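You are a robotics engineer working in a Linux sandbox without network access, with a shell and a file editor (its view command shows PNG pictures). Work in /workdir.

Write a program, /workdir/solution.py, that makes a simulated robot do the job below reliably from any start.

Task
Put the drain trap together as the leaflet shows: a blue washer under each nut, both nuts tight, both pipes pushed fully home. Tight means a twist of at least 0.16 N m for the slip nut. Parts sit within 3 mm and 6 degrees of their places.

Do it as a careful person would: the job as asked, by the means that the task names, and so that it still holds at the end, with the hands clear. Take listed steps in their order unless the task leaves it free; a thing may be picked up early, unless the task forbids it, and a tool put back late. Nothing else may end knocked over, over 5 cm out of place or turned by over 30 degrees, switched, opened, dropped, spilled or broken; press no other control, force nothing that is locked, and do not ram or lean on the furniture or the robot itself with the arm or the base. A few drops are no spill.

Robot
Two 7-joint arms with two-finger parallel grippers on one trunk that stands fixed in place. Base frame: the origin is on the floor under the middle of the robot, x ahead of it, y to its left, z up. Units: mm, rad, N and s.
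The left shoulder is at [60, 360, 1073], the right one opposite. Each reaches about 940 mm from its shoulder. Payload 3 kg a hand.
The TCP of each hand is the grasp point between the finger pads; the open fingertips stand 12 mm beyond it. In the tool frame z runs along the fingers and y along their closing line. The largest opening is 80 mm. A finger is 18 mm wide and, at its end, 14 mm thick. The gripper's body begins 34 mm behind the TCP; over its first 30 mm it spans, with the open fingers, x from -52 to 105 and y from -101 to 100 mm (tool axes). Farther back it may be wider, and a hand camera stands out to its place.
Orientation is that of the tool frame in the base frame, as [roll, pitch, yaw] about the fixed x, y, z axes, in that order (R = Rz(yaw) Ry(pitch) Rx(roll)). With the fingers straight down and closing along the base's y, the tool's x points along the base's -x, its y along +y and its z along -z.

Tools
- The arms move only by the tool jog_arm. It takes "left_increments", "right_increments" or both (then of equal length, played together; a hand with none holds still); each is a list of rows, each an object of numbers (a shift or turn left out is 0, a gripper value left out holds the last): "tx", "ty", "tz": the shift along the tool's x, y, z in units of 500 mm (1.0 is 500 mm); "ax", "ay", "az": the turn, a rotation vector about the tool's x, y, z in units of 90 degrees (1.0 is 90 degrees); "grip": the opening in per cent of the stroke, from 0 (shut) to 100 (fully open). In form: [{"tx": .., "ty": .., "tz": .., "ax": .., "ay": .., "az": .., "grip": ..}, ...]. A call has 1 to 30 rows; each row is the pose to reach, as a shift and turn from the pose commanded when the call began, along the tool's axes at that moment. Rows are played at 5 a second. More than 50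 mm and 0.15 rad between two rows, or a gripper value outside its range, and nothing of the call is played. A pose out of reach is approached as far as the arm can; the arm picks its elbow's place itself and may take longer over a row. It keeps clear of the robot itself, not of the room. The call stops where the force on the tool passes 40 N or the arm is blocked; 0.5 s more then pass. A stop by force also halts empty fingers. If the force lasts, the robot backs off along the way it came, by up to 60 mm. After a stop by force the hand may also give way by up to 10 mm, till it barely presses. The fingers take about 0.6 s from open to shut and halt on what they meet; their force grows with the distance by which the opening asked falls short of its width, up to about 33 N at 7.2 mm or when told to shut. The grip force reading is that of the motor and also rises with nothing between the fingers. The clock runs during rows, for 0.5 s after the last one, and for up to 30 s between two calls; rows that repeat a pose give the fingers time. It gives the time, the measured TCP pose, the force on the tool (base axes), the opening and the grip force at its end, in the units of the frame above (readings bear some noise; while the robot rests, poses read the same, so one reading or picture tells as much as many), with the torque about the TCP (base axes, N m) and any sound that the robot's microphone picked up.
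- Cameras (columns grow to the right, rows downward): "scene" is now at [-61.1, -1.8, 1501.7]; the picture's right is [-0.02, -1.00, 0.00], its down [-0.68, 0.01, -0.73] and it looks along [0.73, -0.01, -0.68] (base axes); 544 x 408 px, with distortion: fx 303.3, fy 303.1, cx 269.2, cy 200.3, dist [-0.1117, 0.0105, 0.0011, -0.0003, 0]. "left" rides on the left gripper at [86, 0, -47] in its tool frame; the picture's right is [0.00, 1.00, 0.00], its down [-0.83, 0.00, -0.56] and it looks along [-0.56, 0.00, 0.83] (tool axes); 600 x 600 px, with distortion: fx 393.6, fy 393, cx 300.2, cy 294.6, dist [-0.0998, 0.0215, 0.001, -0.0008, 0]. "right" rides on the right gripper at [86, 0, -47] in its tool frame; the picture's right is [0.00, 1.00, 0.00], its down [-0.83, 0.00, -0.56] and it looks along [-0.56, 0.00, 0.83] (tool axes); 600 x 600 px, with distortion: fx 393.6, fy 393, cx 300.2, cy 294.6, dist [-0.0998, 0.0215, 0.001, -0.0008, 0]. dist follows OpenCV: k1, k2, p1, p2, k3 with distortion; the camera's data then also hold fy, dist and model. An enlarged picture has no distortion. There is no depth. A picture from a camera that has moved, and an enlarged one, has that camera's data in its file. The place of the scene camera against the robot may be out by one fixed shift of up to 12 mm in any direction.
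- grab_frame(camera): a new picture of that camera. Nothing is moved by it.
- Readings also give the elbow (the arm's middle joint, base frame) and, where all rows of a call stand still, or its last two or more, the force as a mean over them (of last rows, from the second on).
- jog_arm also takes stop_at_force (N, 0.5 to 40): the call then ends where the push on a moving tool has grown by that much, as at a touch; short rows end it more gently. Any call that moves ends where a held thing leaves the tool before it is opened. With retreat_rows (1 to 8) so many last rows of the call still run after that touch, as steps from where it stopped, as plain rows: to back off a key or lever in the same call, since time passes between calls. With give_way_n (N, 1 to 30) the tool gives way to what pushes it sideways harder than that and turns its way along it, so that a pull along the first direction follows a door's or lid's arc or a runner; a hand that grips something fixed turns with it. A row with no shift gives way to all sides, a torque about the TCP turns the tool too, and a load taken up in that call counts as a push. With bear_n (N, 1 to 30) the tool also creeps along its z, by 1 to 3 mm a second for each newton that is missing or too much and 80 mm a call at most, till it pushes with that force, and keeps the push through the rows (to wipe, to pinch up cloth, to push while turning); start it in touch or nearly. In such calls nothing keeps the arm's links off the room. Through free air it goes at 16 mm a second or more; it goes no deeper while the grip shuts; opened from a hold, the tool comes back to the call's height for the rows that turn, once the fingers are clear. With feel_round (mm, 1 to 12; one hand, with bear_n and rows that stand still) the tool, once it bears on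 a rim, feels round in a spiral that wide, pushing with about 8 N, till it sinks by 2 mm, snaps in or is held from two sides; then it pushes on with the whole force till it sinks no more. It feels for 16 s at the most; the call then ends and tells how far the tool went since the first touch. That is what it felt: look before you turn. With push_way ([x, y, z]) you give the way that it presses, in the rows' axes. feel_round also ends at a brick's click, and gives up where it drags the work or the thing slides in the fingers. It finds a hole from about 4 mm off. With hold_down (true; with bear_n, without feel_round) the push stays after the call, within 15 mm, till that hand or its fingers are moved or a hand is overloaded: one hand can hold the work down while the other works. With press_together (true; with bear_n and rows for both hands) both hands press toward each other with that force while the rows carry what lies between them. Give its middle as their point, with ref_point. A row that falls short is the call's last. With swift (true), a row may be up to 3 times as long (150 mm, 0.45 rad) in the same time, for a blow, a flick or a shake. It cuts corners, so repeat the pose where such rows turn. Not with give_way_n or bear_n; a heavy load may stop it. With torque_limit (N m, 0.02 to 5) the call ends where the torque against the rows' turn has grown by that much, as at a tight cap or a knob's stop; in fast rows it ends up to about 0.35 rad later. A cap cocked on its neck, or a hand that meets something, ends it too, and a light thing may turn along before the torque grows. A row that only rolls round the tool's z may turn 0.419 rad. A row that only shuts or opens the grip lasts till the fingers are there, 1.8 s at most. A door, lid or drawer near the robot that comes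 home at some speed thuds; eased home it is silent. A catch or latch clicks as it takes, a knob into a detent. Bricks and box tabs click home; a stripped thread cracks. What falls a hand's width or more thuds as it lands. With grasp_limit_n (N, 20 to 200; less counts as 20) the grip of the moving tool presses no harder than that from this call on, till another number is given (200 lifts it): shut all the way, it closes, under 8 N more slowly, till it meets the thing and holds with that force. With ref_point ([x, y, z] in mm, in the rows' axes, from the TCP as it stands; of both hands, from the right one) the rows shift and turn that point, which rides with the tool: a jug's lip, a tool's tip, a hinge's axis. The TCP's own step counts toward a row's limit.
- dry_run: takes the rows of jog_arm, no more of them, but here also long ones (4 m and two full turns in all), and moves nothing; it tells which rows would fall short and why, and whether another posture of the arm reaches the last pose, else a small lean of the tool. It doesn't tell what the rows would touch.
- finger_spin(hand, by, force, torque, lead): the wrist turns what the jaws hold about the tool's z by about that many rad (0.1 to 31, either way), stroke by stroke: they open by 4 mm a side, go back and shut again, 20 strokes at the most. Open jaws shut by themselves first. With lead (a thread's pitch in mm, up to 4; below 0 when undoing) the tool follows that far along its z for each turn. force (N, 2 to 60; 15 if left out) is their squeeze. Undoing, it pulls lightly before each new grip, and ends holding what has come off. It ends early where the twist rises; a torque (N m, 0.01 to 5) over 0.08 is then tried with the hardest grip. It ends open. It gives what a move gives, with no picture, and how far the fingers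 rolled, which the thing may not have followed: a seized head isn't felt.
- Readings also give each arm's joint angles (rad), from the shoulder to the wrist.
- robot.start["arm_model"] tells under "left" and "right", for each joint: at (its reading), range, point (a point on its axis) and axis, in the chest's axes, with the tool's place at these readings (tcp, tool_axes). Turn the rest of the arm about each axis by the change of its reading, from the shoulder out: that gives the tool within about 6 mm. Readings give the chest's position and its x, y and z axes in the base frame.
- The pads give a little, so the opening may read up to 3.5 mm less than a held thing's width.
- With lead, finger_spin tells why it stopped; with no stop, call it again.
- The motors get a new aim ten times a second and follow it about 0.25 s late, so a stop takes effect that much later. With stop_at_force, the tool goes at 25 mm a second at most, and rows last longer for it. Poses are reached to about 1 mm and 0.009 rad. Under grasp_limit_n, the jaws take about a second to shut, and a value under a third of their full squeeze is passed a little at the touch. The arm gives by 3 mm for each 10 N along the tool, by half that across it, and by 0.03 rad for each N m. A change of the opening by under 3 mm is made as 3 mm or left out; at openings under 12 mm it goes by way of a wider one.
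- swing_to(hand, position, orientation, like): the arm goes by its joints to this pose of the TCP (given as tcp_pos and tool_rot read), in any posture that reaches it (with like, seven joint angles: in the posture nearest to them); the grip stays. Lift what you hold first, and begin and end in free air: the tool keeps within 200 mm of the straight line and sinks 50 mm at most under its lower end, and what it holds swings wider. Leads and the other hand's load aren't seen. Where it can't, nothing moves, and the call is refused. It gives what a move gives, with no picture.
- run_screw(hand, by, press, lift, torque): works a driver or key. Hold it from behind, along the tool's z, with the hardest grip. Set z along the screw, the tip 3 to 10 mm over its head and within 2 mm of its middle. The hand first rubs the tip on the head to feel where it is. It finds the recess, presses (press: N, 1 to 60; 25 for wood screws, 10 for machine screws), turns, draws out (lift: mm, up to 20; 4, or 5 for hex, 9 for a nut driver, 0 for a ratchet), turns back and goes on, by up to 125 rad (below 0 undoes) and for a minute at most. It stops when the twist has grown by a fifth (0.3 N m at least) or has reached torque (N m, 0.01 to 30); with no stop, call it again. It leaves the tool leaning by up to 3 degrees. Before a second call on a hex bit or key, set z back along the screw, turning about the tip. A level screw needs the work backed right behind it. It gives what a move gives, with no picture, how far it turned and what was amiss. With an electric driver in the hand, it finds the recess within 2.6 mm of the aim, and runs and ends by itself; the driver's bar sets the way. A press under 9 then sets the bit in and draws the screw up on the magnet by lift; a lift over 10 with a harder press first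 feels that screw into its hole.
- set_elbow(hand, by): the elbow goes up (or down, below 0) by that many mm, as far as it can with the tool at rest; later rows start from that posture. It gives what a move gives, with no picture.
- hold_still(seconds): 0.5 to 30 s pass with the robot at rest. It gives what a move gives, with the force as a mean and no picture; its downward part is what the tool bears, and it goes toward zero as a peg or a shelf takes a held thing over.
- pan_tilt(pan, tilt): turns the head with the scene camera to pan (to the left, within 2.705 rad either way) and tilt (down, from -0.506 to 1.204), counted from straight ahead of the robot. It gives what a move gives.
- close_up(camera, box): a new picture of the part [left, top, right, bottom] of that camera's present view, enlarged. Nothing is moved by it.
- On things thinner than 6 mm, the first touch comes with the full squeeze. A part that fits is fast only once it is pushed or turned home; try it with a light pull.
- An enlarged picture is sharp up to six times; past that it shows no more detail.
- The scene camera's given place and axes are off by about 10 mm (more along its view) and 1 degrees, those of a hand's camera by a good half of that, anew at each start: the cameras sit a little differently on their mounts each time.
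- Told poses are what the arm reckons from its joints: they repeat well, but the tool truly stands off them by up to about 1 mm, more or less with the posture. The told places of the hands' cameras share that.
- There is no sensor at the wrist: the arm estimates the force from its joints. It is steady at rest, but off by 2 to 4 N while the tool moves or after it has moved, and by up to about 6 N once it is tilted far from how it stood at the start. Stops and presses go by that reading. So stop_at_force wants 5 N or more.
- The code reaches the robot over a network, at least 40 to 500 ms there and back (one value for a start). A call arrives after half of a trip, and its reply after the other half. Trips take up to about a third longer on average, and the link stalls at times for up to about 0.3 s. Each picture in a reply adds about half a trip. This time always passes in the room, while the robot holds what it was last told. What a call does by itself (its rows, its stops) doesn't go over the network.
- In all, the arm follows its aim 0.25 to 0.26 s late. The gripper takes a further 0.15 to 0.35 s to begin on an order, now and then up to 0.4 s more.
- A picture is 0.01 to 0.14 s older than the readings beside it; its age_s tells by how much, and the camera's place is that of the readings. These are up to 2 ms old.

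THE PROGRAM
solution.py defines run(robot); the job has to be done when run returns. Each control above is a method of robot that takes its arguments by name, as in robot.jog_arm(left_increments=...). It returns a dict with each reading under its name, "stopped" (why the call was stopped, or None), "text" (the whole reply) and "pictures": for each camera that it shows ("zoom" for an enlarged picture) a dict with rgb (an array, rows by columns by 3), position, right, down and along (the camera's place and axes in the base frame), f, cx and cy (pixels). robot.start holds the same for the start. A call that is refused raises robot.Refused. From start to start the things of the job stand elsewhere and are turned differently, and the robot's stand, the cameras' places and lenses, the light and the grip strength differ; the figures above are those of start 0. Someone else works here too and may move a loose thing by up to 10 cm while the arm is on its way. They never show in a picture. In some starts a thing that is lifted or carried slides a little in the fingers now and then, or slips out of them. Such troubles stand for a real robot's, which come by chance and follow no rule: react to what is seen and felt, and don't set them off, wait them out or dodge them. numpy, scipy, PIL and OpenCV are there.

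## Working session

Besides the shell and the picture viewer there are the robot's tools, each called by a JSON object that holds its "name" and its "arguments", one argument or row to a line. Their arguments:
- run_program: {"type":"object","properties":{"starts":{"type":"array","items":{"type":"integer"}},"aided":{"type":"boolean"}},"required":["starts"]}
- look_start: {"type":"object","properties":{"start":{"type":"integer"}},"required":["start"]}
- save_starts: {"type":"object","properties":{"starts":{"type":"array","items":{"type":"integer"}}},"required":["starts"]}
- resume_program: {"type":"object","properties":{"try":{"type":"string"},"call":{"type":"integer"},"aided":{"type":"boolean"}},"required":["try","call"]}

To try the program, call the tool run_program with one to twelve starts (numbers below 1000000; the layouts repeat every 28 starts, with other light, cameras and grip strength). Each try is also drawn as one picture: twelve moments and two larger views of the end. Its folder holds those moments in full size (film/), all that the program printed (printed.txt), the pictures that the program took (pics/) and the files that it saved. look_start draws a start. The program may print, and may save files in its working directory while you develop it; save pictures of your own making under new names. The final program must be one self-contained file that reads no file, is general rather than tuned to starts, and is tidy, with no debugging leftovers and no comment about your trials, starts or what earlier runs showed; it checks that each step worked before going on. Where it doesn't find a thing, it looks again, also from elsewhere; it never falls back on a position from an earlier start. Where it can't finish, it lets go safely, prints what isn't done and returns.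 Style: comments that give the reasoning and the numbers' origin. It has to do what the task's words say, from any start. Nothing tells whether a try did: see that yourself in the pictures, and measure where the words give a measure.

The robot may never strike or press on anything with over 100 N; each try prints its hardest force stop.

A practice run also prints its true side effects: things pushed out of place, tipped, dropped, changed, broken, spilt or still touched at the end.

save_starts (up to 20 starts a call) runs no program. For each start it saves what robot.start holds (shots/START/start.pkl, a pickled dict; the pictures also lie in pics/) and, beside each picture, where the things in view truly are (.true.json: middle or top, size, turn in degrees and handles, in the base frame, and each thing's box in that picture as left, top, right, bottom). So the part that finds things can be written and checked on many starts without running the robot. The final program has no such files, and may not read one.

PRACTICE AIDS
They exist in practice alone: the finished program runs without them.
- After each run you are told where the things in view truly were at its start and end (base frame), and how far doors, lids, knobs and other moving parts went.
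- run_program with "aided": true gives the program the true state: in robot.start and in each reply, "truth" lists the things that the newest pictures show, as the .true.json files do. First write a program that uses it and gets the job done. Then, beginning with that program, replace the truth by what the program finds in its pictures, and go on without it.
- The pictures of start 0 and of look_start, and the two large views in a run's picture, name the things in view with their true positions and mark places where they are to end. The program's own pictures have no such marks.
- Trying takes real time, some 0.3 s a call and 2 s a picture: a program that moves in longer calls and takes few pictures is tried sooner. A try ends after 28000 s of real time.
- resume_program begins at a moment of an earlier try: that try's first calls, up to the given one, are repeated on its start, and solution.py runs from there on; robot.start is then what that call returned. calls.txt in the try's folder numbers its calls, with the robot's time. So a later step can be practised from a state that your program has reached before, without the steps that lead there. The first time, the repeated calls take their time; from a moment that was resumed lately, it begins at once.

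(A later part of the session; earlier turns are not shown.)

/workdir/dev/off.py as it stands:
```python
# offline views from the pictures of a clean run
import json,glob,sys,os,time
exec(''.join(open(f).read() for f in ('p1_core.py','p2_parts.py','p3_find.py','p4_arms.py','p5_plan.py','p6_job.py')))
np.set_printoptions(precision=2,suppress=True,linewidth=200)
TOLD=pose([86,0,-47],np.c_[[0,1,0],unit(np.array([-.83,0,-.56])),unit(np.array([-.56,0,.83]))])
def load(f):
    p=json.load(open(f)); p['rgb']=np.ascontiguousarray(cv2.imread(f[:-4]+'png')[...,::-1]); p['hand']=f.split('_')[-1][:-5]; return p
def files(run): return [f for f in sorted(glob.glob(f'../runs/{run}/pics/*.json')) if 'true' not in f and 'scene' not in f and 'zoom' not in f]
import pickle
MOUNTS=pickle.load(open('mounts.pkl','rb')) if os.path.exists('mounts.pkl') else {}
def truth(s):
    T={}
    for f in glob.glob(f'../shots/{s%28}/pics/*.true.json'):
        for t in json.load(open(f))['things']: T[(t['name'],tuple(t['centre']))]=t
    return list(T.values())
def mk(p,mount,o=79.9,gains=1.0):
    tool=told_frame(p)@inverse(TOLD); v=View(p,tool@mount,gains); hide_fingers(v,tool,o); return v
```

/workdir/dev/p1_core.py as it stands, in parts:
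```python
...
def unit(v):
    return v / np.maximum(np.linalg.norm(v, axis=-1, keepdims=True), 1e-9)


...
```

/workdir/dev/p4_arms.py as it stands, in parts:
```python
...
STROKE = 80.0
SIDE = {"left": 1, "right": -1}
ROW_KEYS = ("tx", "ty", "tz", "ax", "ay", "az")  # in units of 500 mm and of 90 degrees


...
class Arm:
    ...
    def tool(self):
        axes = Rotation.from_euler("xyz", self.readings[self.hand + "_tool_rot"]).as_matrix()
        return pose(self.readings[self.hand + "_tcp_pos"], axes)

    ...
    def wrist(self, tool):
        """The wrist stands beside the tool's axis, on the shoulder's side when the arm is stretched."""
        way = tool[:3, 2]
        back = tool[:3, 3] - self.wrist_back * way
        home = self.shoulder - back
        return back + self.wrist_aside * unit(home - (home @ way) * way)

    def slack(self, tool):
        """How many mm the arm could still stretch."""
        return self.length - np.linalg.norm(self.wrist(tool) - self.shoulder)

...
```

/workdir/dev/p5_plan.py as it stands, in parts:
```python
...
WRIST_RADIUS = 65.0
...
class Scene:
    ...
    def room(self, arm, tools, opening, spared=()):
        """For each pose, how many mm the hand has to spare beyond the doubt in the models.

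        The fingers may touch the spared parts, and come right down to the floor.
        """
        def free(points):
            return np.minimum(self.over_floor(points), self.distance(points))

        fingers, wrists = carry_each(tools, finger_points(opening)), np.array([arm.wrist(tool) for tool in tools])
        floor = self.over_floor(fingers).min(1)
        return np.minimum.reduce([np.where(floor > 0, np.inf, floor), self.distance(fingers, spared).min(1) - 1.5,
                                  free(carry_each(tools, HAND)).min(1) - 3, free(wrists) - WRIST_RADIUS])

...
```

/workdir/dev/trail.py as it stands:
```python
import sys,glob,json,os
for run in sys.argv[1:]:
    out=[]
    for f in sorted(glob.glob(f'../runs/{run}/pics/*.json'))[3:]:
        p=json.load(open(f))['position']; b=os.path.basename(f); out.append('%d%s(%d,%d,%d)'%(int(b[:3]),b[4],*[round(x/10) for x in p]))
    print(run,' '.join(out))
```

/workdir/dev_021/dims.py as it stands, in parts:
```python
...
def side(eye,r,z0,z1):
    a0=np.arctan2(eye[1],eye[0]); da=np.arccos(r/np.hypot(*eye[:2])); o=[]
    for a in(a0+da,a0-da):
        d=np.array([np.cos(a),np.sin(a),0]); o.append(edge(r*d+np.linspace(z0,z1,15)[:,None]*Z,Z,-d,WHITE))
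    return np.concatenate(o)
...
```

View /workdir/pics/wrist.png

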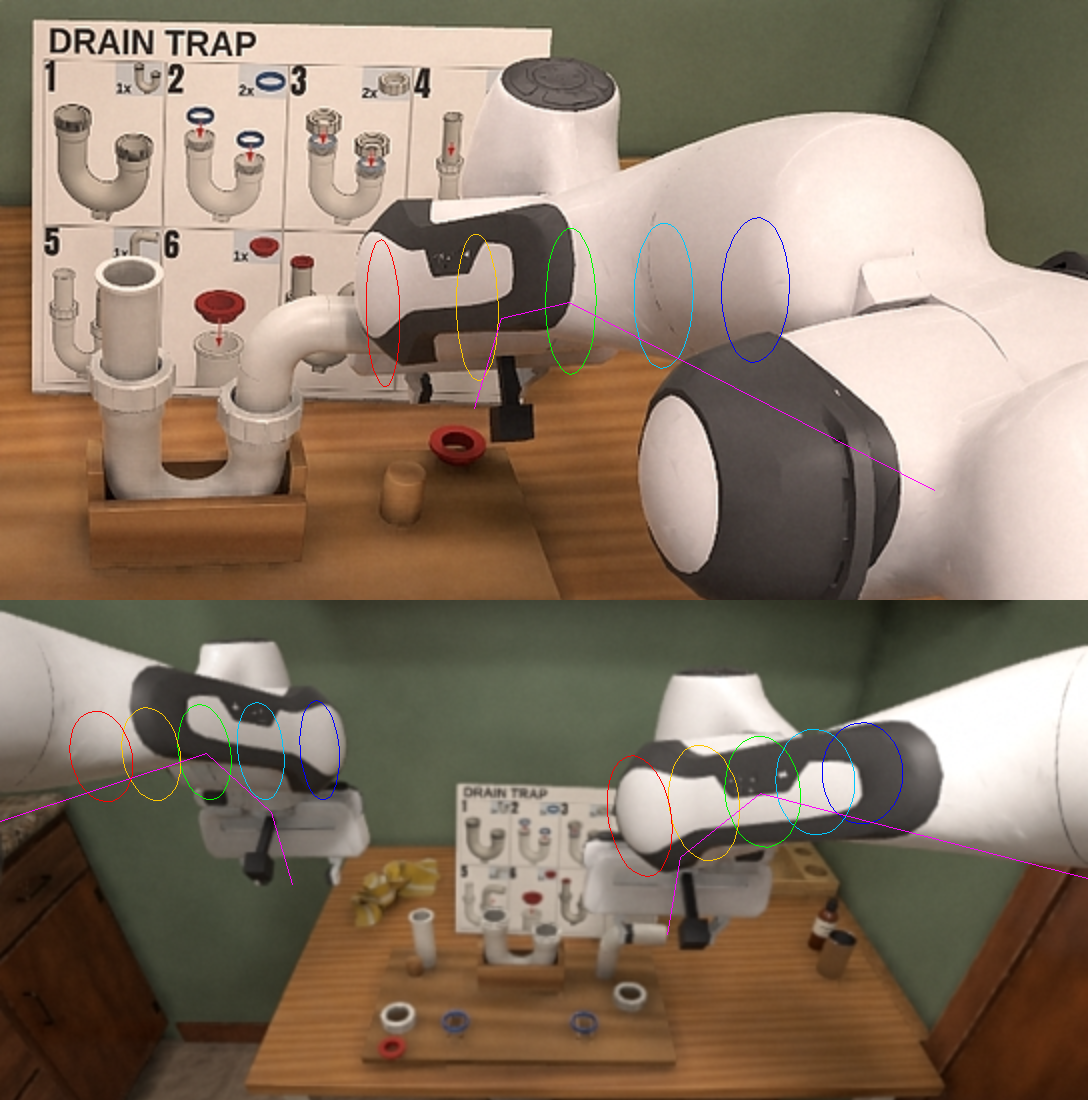

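```bash
cd /workdir/dev; mkdir -p v4; cp p[1-6]_*.py v4/; python - <<'E'
import re
def sub(f,a,b):
    s=open(f).read(); assert s.count(a)==1,(f,a,s.count(a)); open(f,'w').write(s.replace(a,b))
sub('p4_arms.py','''        """The wrist stands beside the tool's axis, on the shoulder's side when the arm is stretched."""
        way = tool[:3, 2]
        back = tool[:3, 3] - self.wrist_back * way
        home = self.shoulder - back
        return back + self.wrist_aside * unit(home - (home @ way) * way)
''','''        """The wrist's middle, and that of the forearm's end, which holds it from the robot's inner side.

        The wrist stands beside the tool's axis, on the shoulder's side when the arm is stretched.
        """
        way = tool[:3, 2]
        back = tool[:3, 3] - self.wrist_back * way
        home = self.shoulder - back
        home = unit(home - (home @ way) * way)
        middle = back + self.wrist_aside * home
        return middle, middle + self.side * FOREARM_ASIDE * np.cross(home, way)
''')
sub('p4_arms.py','np.linalg.norm(self.wrist(tool) - self.shoulder)','np.linalg.norm(self.wrist(tool)[0] - self.shoulder)')
sub('p4_arms.py','''SIDE = {"left": 1, "right": -1}
''','''SIDE = {"left": 1, "right": -1}
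FOREARM_ASIDE = 75.0  # in the head camera's pictures the forearm's end stands out 130 mm from the wrist's middle
''')
sub('p5_plan.py','free(wrists) - WRIST_RADIUS','free(wrists).min(1) - WRIST_RADIUS')
E
grep -n "wrist(" *.py | grep -v clean | grep -v "^v" | head; grep -n "^def search" -A32 p1_core.py; sed -n 1,30p tplan.py
export OMP_NUM_THREADS=1; mkdir -p r5; cp p[1-6]_*.py t*.py off.py r5/ 2>/dev/null; (python tsim.py 6 $(seq 0 5) $(seq 7 13) > sim5a.txt 2>&1 &); (python tsim.py $(seq 14 27) > sim5b.txt 2>&1 &)
```

```text
p4_arms.py:80:    def wrist(self, tool):
p4_arms.py:94:        return self.length - np.linalg.norm(self.wrist(tool)[0] - self.shoulder)
p5_plan.py:156:        fingers, wrists = carry_each(tools, finger_points(opening)), np.array([arm.wrist(tool) for tool in tools])
247:def search(view, model, frames, shifts, width=2.0):
248-    """Coarse match: the best of some poses, each tried with every shift (base axes)."""
249-    smooth = cv2.GaussianBlur(view.rgb, (0, 0), width / 2)
250-    best, most = frames[0], -np.inf
251-    for frame in frames:
252-        edges = model(carry(inverse(frame), view.eye))[::2]
253-        if not len(edges):
254-            continue
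255-        step = width * drawn(view, frame, edges)[1]
256-        at = view.project(carry(frame, edges[:, 0]) + shifts[:, None])
257-        change = view.sample(at + step, smooth) - view.sample(at - step, smooth)
258-        # The cap keeps a few harsh edges from outvoting many fair ones.
259-        scores = (np.tanh(steepness(change, edges[:, 3]) / 20) * view.shows(at)).mean(1)
260-        if scores.max() > most:
261-            best, most = shifted(frame, shifts[scores.argmax()]), scores.max()
262-    return best
263-
264-
265-# ---------------------------------------------------------------------------
266-# The hand as its own camera sees it
267-# ---------------------------------------------------------------------------
268-
269-# Straight edges of a finger, measured from hand pictures: from, to (tool x,
270-# distance out from the pad's face, tool z), samples, and for the borders of the
271-# black pad the way in which the picture gets lighter.
272-FINGER_EDGES = [
273-    ((8.89, 9.31, -4.07), (8.64, 9.38, 9.43), 14, (0, 1, 0)),
274-    ((7.46, 7.94, -5.43), (-8.58, 8.10, -5.27), 12, (0, 1, 0)),
275-    ((-9.09, 7.47, -4.91), (-8.90, 0.54, -4.81), 7, (-1, 0, 0)),
276-    ((6.89, 8.33, 11.71), (6.44, 0.49, 11.87), 8, (0, 0, 1)),
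277-    ((-9.17, 8.61, -6.48), (-10.63, 17.69, -21.98), 20, None),
278-    ((8.77, 14.30, -4.18), (8.60, 14.25, 9.35), 10, None),
279-    ((8.66, 7.76, -4.88), (8.68, 0.52, -4.86), 5, None),
import sys,time
for f in('p1_core','p2_parts','p3_find','p4_arms','p5_plan','util'): exec(open(f+'.py').read())
NAME={'slip washer':BLUE_WASHER,'slip nut':NUT,'flange washer':RED_WASHER,'flanged tailpiece':TAILPIECE,'outlet elbow':ELBOW}
class R: pass
def true_scene(s):
    L={}
    for c in ('scene','left','right'):
        for t in json.load(open(f'../shots/{s}/pics/000_{c}.true.json'))['things']: L[(t['name'],tuple(t['centre']))]=t
    y0=[15,65,65,15,115,65,-85,65,115,-35,15,15,-35,65,15,15,-85,15,65,115,-85,15,-85,15,115,15,15,65][s]
    sc=Scene(pose([793,y0,758]))
    for t in L.values():
        k=NAME.get(t['name'])
        if k in(None,ELBOW,BLUE_WASHER): continue
        A=about(Y,-t['tilt']) if k is not TAILPIECE else about(X,-t['tilt'])
        sc.loose.append(Part(k,pose(np.array(t['centre'])+[0,0,.3]-A@k.middle,A)))
    sc.loose+=[Part(ELBOW,pose([813,y0-159,758],about(Z,-90)@about(Y,3)))]+[Part(BLUE_WASHER,pose([668,y0+d,766])) for d in(-110,110)]
    r=R(); r.start=pickle.load(open(f'../shots/{s}/start.pkl','rb')); rd=dict(r.start)
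    return sc,[Arm(r,rd,h) for h in HANDS]
if __name__=='__main__':
  for s in map(int,sys.argv[1:]):
    sc,arms=true_scene(s); t0=time.time(); line=f'{s:2d}'
    for kind,which,rise in((BLUE_WASHER,'low',45),(BLUE_WASHER,'high',45),(NUT,'low',55),(NUT,'high',55),(TAILPIECE,'high',75),(ELBOW,'low',75),(RED_WASHER,'high',50)):
        G=[(g[0],p) for p in sc.loose if p.kind is kind for g in [grasps(sc,arms,p,sc.seat(kind,which),sc.stacks[which],rise)] if g]
        if G:
            (c,a,tool,o),p=min(G,key=lambda e:e[0][0]); line+=f' | {a.hand[0]} {c:.0f} y{a.yaw(tool):.0f} l{angle(tool[:3,2],-Z):.0f}'
        else: line+=' | NONE'; p=[p for p in sc.loose if p.kind is kind][0]
        sc.loose.remove(p); p.frame=sc.seat(kind,which); sc.stacks[which].append(p)
        if kind is NUT:
            c,a,h,sp,d=strokes(sc,arms,which)[0]; line+=f' [{a.hand[0]} {c:.0f} y{(sp+90)%360-180} d{d} l{angle(h[:3,2],-Z):.0f} z{h[2,3]:.0f}]'
    print(line,f'{time.time()-t0:.0f}s',flush=True)
```

```bash
cd /workdir/dev; cat ../runs/046_start145/printed.txt; python trail.py 046_start145 | tr ' ' '\n' | sed -n 50,110p | tr '\n' ' '; cat p2_parts.py
```

```text
the left hand did not get through: stopped in row 10 (left hand): the held thing left the tool; the commanded pose is now the measured one
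the red washer had to be fetched with the tailpiece
the red washer had to be fetched with the tailpiece
the red washer had to be fetched with the tailpiece
the red washer had to be fetched with the tailpiece
the red washer had to be fetched with the tailpiece
the red washer had to be fetched with the tailpiece
the red washer had to be fetched with the tailpiece
the red washer had to be fetched with the tailpiece
the red washer had to be fetched with the tailpiece
Giving up: 10 attempts failed
Not done: fit the red washer at the high mouth
Not done: align the outlet elbow at the low mouth
247r(80,-26,90) 251r(81,-26,92) 254r(79,-14,105) 256r(79,-14,103) 258r(79,-14,101) 264r(78,-14,102) 268l(60,11,87) 270l(60,11,84) 274l(60,11,87) 281l(54,29,118) 283r(54,-16,118) 285r(73,-31,114) 287l(73,43,114) 292l(70,14,103) 294l(70,14,100) 298l(70,14,103) 301l(70,14,106) 303l(70,14,104) 305l(70,14,102) 311l(70,14,103) 314l(70,14,103) 316l(70,14,100) 320l(70,14,103) 323l(70,14,106) 325l(70,14,104) 327l(70,14,102) 333l(70,14,103) 336l(70,14,103) 338l(70,14,100) 342l(70,14,103) 345l(70,14,106) 348l(70,14,104) 350l(70,14,102) 355l(70,14,103) 358l(70,14,103) 360l(70,14,100) 364l(70,14,103) 368l(70,14,106) 370l(70,14,104) 372l(70,14,102) 377l(70,14,103) 380l(70,14,103) 382l(70,14,100) 386l(70,14,103) 390l(70,14,107) 392l(70,14,105) 394l(70,14,103) 399l(70,14,104) 402l(70,14,103) 404l(70,14,100) 408l(70,14,103) 412l(70,14,106) 414l(70,14,104) 416l(70,14,102) 421l(70,14,103) 424l(70,14,103) 426l(70,14,100) 430l(70,14,103) 433l(70,14,106) 436l(70,14,104) 438l(70,14,102) # ---------------------------------------------------------------------------
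# The parts. All sizes were measured in enlarged hand pictures. A part's frame
# lies in the middle of the face that is lowest in the finished trap, z up.
# ---------------------------------------------------------------------------


def beyond(*excesses):
    """The distance to a body, from how far points lie beyond its faces; below 0 inside."""
    return np.sqrt(sum(np.maximum(e, 0) ** 2 for e in excesses)) + np.minimum(np.maximum.reduce(excesses), 0)


def cylinder_distance(points, radius, low, high):
    x, y, z = np.moveaxis(points, -1, 0)
    return beyond(np.sqrt(x * x + y * y) - radius, np.maximum(low - z, z - high))


def box_distance(points, low, high):
    return beyond(*(np.maximum(a - p, p - b) for p, a, b in zip(np.moveaxis(points, -1, 0), low, high)))


def flanks(eye, middles, ways, radius, mix):
    """The two lines along which the sight grazes a tube."""
    toward = eye - middles
    toward = toward - (toward * ways).sum(-1, keepdims=True) * ways
    near = np.minimum(radius / np.maximum(np.linalg.norm(toward, axis=1, keepdims=True), 1e-6), 1)
    toward = unit(toward)
    outs = [near * toward + side * np.sqrt(1 - near ** 2) * np.cross(ways, toward) for side in (1, -1)]
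    return np.concatenate([edge(middles + radius * out, ways, -out, mix)[near[:, 0] < 1] for out in outs])


def unhidden(edges, eye, solid):
    """The edge samples that the part itself doesn't cover."""
    steps = np.arange(1.0, 130, 1.5)[:, None]
    return edges[~solid(edges[:, :1] + steps * unit(eye - edges[:, :1])).any(1)]


class Round:
    """A part turned about z. Its walls are lists of (radius, height), bottom to top.

    creases are the heights of inner ridges that show against the part itself,
    unseen those of ridges that never show.
    """

    symmetric = True

    def __init__(self, name, mix, outer, inner, creases=(), unseen=(), width=None):
        self.name, self.mix, self.creases, self.unseen = name, mix, creases, unseen
        self.outer, self.inner = np.array(outer, float), np.array(inner, float)
        self.radius, self.height = self.outer[:, 0].max(), self.outer[-1, 1]
        self.width = width or 2 * self.radius  # where the pads take it
        self.bore = self.inner[-1, 0]
        self.middle = Z * (self.outer[0, 1] + self.height) / 2
        self.swap = pose(self.height * Z, about(X, 180))  # the other way up, in the same place
        self.skin = np.concatenate([self.radius * spokes(12) + Z * z
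                                    for z in np.linspace(0, self.height, 2 + int(self.height / 25))])

    def solid(self, points):
        r, z = np.hypot(points[..., 0], points[..., 1]), points[..., 2]
        return ((r < np.interp(z, self.outer[:, 1], self.outer[:, 0], left=0, right=0) - 0.1)
                & (r > np.interp(z, self.inner[:, 1], self.inner[:, 0]) + 0.1))

    def distance(self, points):
        return cylinder_distance(points, max(self.radius, self.width / 2), self.outer[0, 1], self.height)

    def edges(self, eye):
        section = np.r_[self.outer, self.inner[::-1]]
        sides = np.roll(section, -1, 0) - section
        normals = unit(sides[:, ::-1] * [1, -1])
        out, rows = spokes(72), []
        around = np.cross(Z, out)
        for i, (r, z) in enumerate(section):
            a, b = normals[i - 1], normals[i]
            if a[0] * b[1] - a[1] * b[0] > 0 and z not in self.unseen:  # only a ridge can be part of the outline
                points = r * out + z * Z
                a, b = a[0] * out + a[1] * Z, b[0] * out + b[1] * Z
                faces_a, faces_b = (((eye - points) * n).sum(1) > 0 for n in (a, b))
                rows.append(edge(points, around, -a - b, self.mix)[faces_a != faces_b])
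                if i >= len(self.outer) and z in self.creases:  # a bore is darker than its rim
                    rows.append(edge(points, around, out, LIGHT)[faces_a & faces_b])
            if sides[i, 0] == 0 and sides[i, 1] > 8:
                heights = np.arange(z + 2, z + sides[i, 1] - 1, 3)
                rows.append(flanks(eye, heights[:, None] * Z, Z, r, self.mix))
        return unhidden(np.concatenate(rows), eye, self.solid)


class Elbow:
    """The outlet elbow: up along z, round a quarter circle, then out along x."""

    name, mix, symmetric = "outlet elbow", WHITE, False
    radius, width, bore = 19.0, 38.0, 17.0
    rise, sweep, length = 62.0, 35.0, 95.0  # straight leg, radius of the curve, reach of the outlet
    level = rise + sweep
    height = level + radius
    middle, outlet = np.array([30.0, 0, 70]), np.array([length, 0, level])

    def __init__(self):
        t = np.linspace(0, np.pi / 2, 15)[:, None]
        leg, outlet = np.arange(5, self.rise, 3), np.arange(self.sweep + 3, self.length - 1, 3)
        self.line = np.r_[leg[:, None] * Z,
                          self.sweep * ((1 - np.cos(t)) * X + np.sin(t) * Z) + self.rise * Z,
                          outlet[:, None] * X + self.level * Z]
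        self.ways = np.r_[[Z] * len(leg), np.sin(t) * X + np.cos(t) * Z, [X] * len(outlet)]
        # The two ends differ only in the chamfer, which makes the leg a little longer.
        self.ends = [(Round("end", WHITE, [(rim, 0), (self.radius, 3), (self.radius, 6)],
                            [(self.bore, 0), (self.bore, 6)], creases=(0,), unseen=(6,)), frame)
                     for rim, frame in ((PIPE_END, pose()), (self.radius, pose(self.outlet, about(Y, -90))))]
        self.swap = pose([self.level, 0, self.level], about(unit(X - Z), 180))  # takes each end to the other's place
        self.skin = np.concatenate([carry(pose(self.line[i] - 5 * Z * (i == 0), bringing(Z, self.ways[i])),
                                          self.radius * spokes(8))
                                    for i in np.linspace(0, len(self.line) - 1, 8).astype(int)])

    def distance(self, points):
        x, y, z = points[..., 0], points[..., 1], points[..., 2]
        curve = np.hypot(np.hypot(x - self.sweep, z - self.rise) - self.sweep, y) - self.radius
        outlet = np.stack([z - self.level, y, x], -1)
        return np.minimum.reduce([cylinder_distance(points, self.radius, 0, self.rise + 1),
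                                  np.where((x < self.sweep) & (z > self.rise), curve, np.inf),
                                  cylinder_distance(outlet, self.radius, self.sweep - 1, self.length)])

    def solid(self, points):
        return self.distance(points) < -0.1

    def edges(self, eye):
        rows = [placed(end.edges(carry(inverse(frame), eye)), frame) for end, frame in self.ends]
        rows.append(flanks(eye, self.line, self.ways, self.radius, WHITE))
        return unhidden(np.concatenate(rows), eye, self.solid)


PIPE_END = 17.6  # the radius of the pipes' chamfered ends
BLUE_WASHER = Round("blue washer", BLUE, [(22, 0), (22.85, 2), (22.85, 6), (22, 8)], [(20, 0), (20, 8)], width=46)
RED_WASHER = Round("red washer", RED, [(14.8, 0), (16, 3), (16, 9), (22, 9), (22, 13)],
                   [(12.9, 0), (12.9, 13)], creases=(0, 13))
NUT = Round("slip nut", WHITE, [(28.6, 0), (28.6, 18), (27.3, 19.5)],
            [(26, 0), (26, 16), (20, 16), (21, 19.5)], creases=(19.5,), width=60)  # over its ribs
TAILPIECE = Round("tailpiece", WHITE, [(17.6, 0), (18.9, 3), (18.9, 105), (22, 105), (22, 108)],
                  [(17, 0), (17.15, 108)], creases=(108,), width=38)
ELBOW = Elbow()
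PIPES = {"low": ELBOW, "high": TAILPIECE}
# A mouth of the bend, with its frame in the rim: the washer's recess, then the socket.
MOUTH = Round("mouth", WHITE, [(21, -75), (21, -32), (24, -32), (24, -16), (25.3, -16), (25.3, -1.5), (25, 0)],
              [(17, -75), (17, -30), (19.5, -30), (19.5, -3), (23.45, -3), (23.45, 0)],
              creases=(-30, -3, 0), unseen=(-75, -32, -16))

RECESS, SOCKET = 3.0, 30.4    # under the rim: the washer's seat and the pipe's stop
SPIGOT = 9.0                  # the red washer's length under its flange
MOUTH_SPACING = 90.0
MOUTH_HEIGHTS = {"low": 118.0, "high": 148.0}  # over the board
BOARD_THICKNESS = 18.0
CRADLE_HEIGHT = 80.0          # the bend stands loose in a wooden cradle
RAIL_HEIGHT = 8.0             # the blue washers are laid out on rails
PEG_HEIGHT = 32.0             # a peg on each side of the bend can hold a pipe upright
NUT_RESTS, NUT_SEATS = 4.0, 11.0  # its foot under the rim: set on the thread, and screwed home
NUT_TURNS = 3                 # from the one to the other
# How far over its seat a part's lower face is level with the top of what it goes onto.
ENTRY = {BLUE_WASHER: RECESS, NUT: NUT_SEATS - RECESS + BLUE_WASHER.height, RED_WASHER: SPIGOT,
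         TAILPIECE: SOCKET - NUT_SEATS + NUT.height, ELBOW: SOCKET - NUT_SEATS + NUT.height}
```

```bash
cd /workdir/dev; cat off.py; cat util.py | head -60; python - <<'E'
import cv2,numpy as np
ims=[]
for n in ('281_left','283_right','285_right','287_left'):
    im=cv2.imread(f'../runs/046_start145/pics/{n}.png')[::-1,::-1]
    f=im.astype(float); red=(f[...,2]>1.9*f[...,1])&(f[...,2]>1.6*f[...,0])&(f[...,2]>80)&(f[...,0]>0.8*f[...,1])
    red[:230]=0
    k,lab,st,c=cv2.connectedComponentsWithStats(red.astype('u1')); i=1+st[1:,4].argmax(); x,y=c[i].astype(int); x=np.clip(x,50,550); y=np.clip(y,50,550)
    ims.append(cv2.resize(im[y-50:y+50,x-50:x+50],(400,400),interpolation=cv2.INTER_CUBIC))
cv2.imwrite('../pics/m.png',np.hstack(ims))
E
```

```text
# offline views from the pictures of a clean run
import json,glob,sys,os,time
exec(''.join(open(f).read() for f in ('p1_core.py','p2_parts.py','p3_find.py','p4_arms.py','p5_plan.py','p6_job.py')))
np.set_printoptions(precision=2,suppress=True,linewidth=200)
TOLD=pose([86,0,-47],np.c_[[0,1,0],unit(np.array([-.83,0,-.56])),unit(np.array([-.56,0,.83]))])
def load(f):
    p=json.load(open(f)); p['rgb']=np.ascontiguousarray(cv2.imread(f[:-4]+'png')[...,::-1]); p['hand']=f.split('_')[-1][:-5]; return p
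def files(run): return [f for f in sorted(glob.glob(f'../runs/{run}/pics/*.json')) if 'true' not in f and 'scene' not in f and 'zoom' not in f]
import pickle
MOUNTS=pickle.load(open('mounts.pkl','rb')) if os.path.exists('mounts.pkl') else {}
def truth(s):
    T={}
    for f in glob.glob(f'../shots/{s%28}/pics/*.true.json'):
        for t in json.load(open(f))['things']: T[(t['name'],tuple(t['centre']))]=t
    return list(T.values())
def mk(p,mount,o=79.9,gains=1.0):
    tool=told_frame(p)@inverse(TOLD); v=View(p,tool@mount,gains); hide_fingers(v,tool,o); return v
import json,pickle,glob,os
np.set_printoptions(precision=2,suppress=True,linewidth=200)
_a=np.arcsin(0.562)
TOLD=pose([85.75,0,-47.5],np.array([[0,1,0],[-np.cos(_a),0,-np.sin(_a)],[-np.sin(_a),0,np.cos(_a)]]).T)
def load(f):
    p=json.load(open(f[:-4]+'.json')); p['rgb']=cv2.imread(f)[...,::-1].copy(); return p
def overlay(view,items,size=480,pad=1.25,crop=True):
    pts=[]
    for frame,model in items:
        e=model(carry(inverse(frame),view.eye)); at,n=drawn(view,frame,e); off,good=snap(view,at,n,e[:,3],1.5)
        pts.append(np.c_[at,good&(abs(off)<.8),view.shows(at)])
    pts=np.concatenate(pts) if pts else np.zeros((0,4)); H=view.rgb.shape[0]
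    if crop:
        q=pts[:,:2].clip(0,H); c=(q.min(0)+q.max(0))/2; w=max(20,(q.max(0)-q.min(0)).max()*pad)
    else: c=np.array([H/2,H/2]); w=H
    s=size/w; M=np.array([[-s,0,size/2+s*c[0]],[0,-s,size/2+s*c[1]]])
    im=cv2.warpAffine(view.rgb[...,::-1].clip(0,255).astype('u1'),M,(size,size),flags=cv2.INTER_CUBIC)
    for u,v,g,sh in pts:
        if not sh: continue
        x,y=M@[u,v,1]; cv2.circle(im,(int(round(x)),int(round(y))),1,(0,255,0) if g else (255,0,255),-1)
    return im
def sheet(ims,cols,f='/workdir/pics/m.png'):
    ims=list(ims)
    while len(ims)%cols: ims.append(0*ims[0])
    cv2.imwrite(f,np.vstack([np.hstack(ims[i:i+cols]) for i in range(0,len(ims),cols)]))
```

View /workdir/pics/m.png

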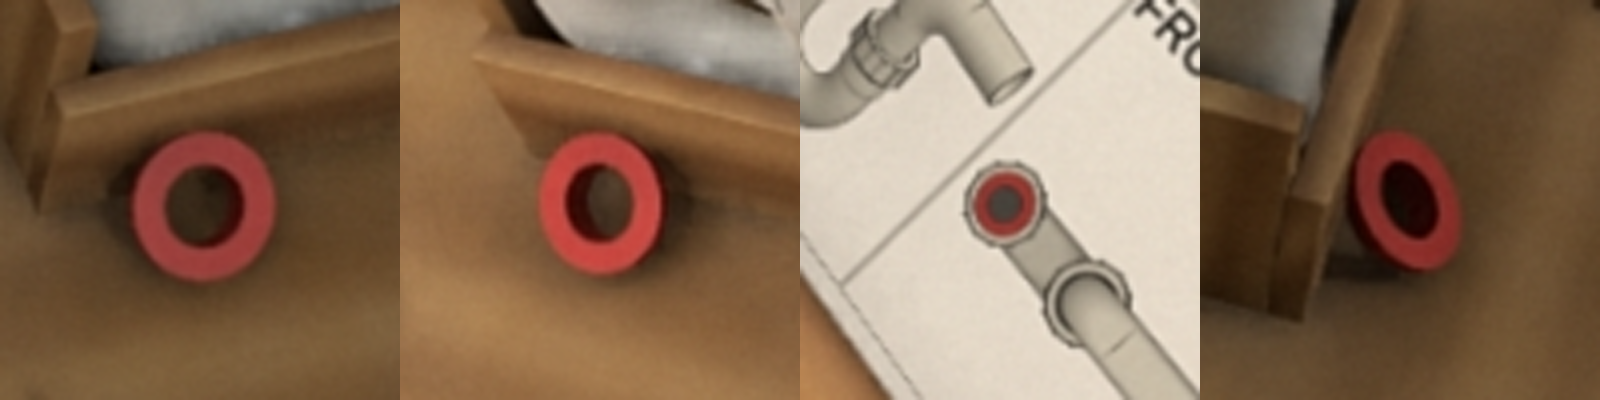

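```bash
cd /workdir/dev; ls x_*.py; for f in x_wall.py x_res*.py; do echo "## $f"; cat $f; done; cat mk.sh; grep -n "" ../runs/046_start145/calls.txt | sed -n 222,256p | cut -d: -f2 | tr '\n' ';'; cat sim5a.txt sim5b.txt; sed -n '/^def find_parts/,/^def find_in_hand/p' p3_find.py
```

```text
x_cam.py
x_cock.py
x_drop.py
x_inj.py
x_noise.py
x_park.py
x_peek.py
x_tip.py
x_two.py
x_wall.py
## x_wall.py
# practice only: let rings fall against the cradle's front, or onto another ring
_lower=Job.lower
def _xlower(self,which):
    if not hasattr(self,'xs'):
        self.rng=np.random.default_rng(int(self.robot.start['pictures']['left']['rgb'].astype(int).sum()))
        self.xs=[BLUE_WASHER,RED_WASHER]+[NUT][:int(self.rng.integers(3)==0)]; self.xr=True
    L=self.load; sc=self.scene; arm=L.arm
    if L.kind in self.xs:
        self.xs.remove(L.kind); at=carry(sc.bench,[-36-L.kind.radius,self.rng.choice([-1,1])*self.rng.uniform(25,70),0])
    elif L.kind is BLUE_WASHER and self.xr and which=='high':
        self.xr=False; o=min([p for p in sc.loose if p.kind in (NUT,RED_WASHER)],key=lambda p:np.linalg.norm(p.middle-carry(sc.bench,[-120,0,0])))
        at=o.middle*[1,1,0]+Z*(sc.bench[2,3]+20)+(o.kind.radius+self.rng.uniform(5,18))*spokes(12)[self.rng.integers(12)]
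    else: return _lower(self,which)
    for h in range(2,120,4):
        tools=[f@L.hold for f in spun(pose(at+h*Z))]; each=costs(sc,arm,tools,L.kind.width+PLAY,[])
        if each.min()<np.inf: break
    tool=tools[each.argmin()]; self.travel(arm,over(tool)); arm.feel(tool,TOUCH,5); arm.grip(L.kind.width+PLAY); self.rise(arm); note('DROP',L.kind.name,at,h)
    raise Trouble('(let fall on purpose: '+L.kind.name+')')
Job.lower=_xlower
## x_res*.py
#!/bin/sh
cd /workdir/dev; cat p1_core.py p2_parts.py p3_find.py p4_arms.py p5_plan.py p6_job.py "$@" > ../solution.py; python3 -m py_compile ../solution.py; wc -l ../solution.py
222 510.4 s jog_arm;223 510.5 s grab_frame;224 513.2 s jog_arm;225 519.0 s jog_arm;226 520.2 s jog_arm;227 521.9 s jog_arm;228 522.1 s grab_frame;229 532.2 s jog_arm;230 532.4 s dry_run;231 537.1 s jog_arm;232 537.2 s grab_frame;233 539.1 s jog_arm;234 539.3 s grab_frame;235 541.3 s jog_arm;236 542.6 s jog_arm;237 544.2 s jog_arm;238 544.4 s grab_frame;239 548.3 s dry_run;240 550.8 s jog_arm;241 551.9 s jog_arm;242 553.5 s jog_arm;243 557.0 s jog_arm;244 557.2 s grab_frame;245 560.6 s jog_arm;246 560.8 s grab_frame;247 564.2 s jog_arm;248 564.3 s grab_frame;249 567.8 s jog_arm;250 567.9 s grab_frame;251 592.5 s jog_arm;252 592.6 s dry_run;253 596.8 s jog_arm;254 596.9 s grab_frame;255 598.9 s jog_arm;256 599.0 s grab_frame;def find_parts(views, scene, wanted):
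    """The loose parts as (kind, pose), at most as many of a kind as the list wanted names."""
    white_holes, found = [holes(view) for view in views], []
    for kind in dict.fromkeys(wanted):
        if kind in PIPES.values():
            found.append((*find_pipe(kind, views, scene), kind))
        for view, circles in zip(views, white_holes) if kind is not ELBOW else ():
            circles = circles if kind.mix == WHITE else discs(view, kind.mix)
            guesses = [fit([view], kind.edges, frame, [15, 15, 15, 8, 8, 0], pivot=kind.middle)
                       for frame in round_guesses(kind, view, circles) if rests(kind, frame, scene, 60)]
            found += [(*confirm(views, kind.edges, frame, kind.middle), kind)
                      for frame, share in guesses if share > CONFIRMED and rests(kind, frame, scene, 15)]
    found += [(*in_its_mouth(views, scene, kind, which), kind) for which, kind in PIPES.items()
              if kind in wanted and scene.stacks[which][-1].kind is NUT]
    found += [(*lodged(views, scene, kind, which), kind) for which in scene.stacks
              for kind in wanted[:1] if kind not in PIPES.values()]  # the one whose turn it is
    parts = []
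    for score, frame, kind in sorted(filter(first_item, found), key=first_item, reverse=True):
        middle = carry(frame, kind.middle)
        if (sum(other is kind for other, _ in parts) < wanted.count(kind)
                and all(np.linalg.norm(other.middle - middle) > 6 for other in scene.fitted if other.kind is kind)
                and all(np.linalg.norm(carry(place, other.middle) - middle) > 25 for other, place in parts)
                and rests(kind, frame, scene, 7) and convincing(views, scene, Part(kind, frame), score)):
            parts.append((kind, frame))
    # A rough guess often suits one camera only; the other one's views now join in and fix the distance.
    return [(kind, confirm(views, outline([Part(kind, frame)], scene.fitted), frame, kind.middle)[1])
            for kind, frame in parts]


def find_in_hand(view, tool, part, scene):cat: 'x_res*.py': No such file or directory
```

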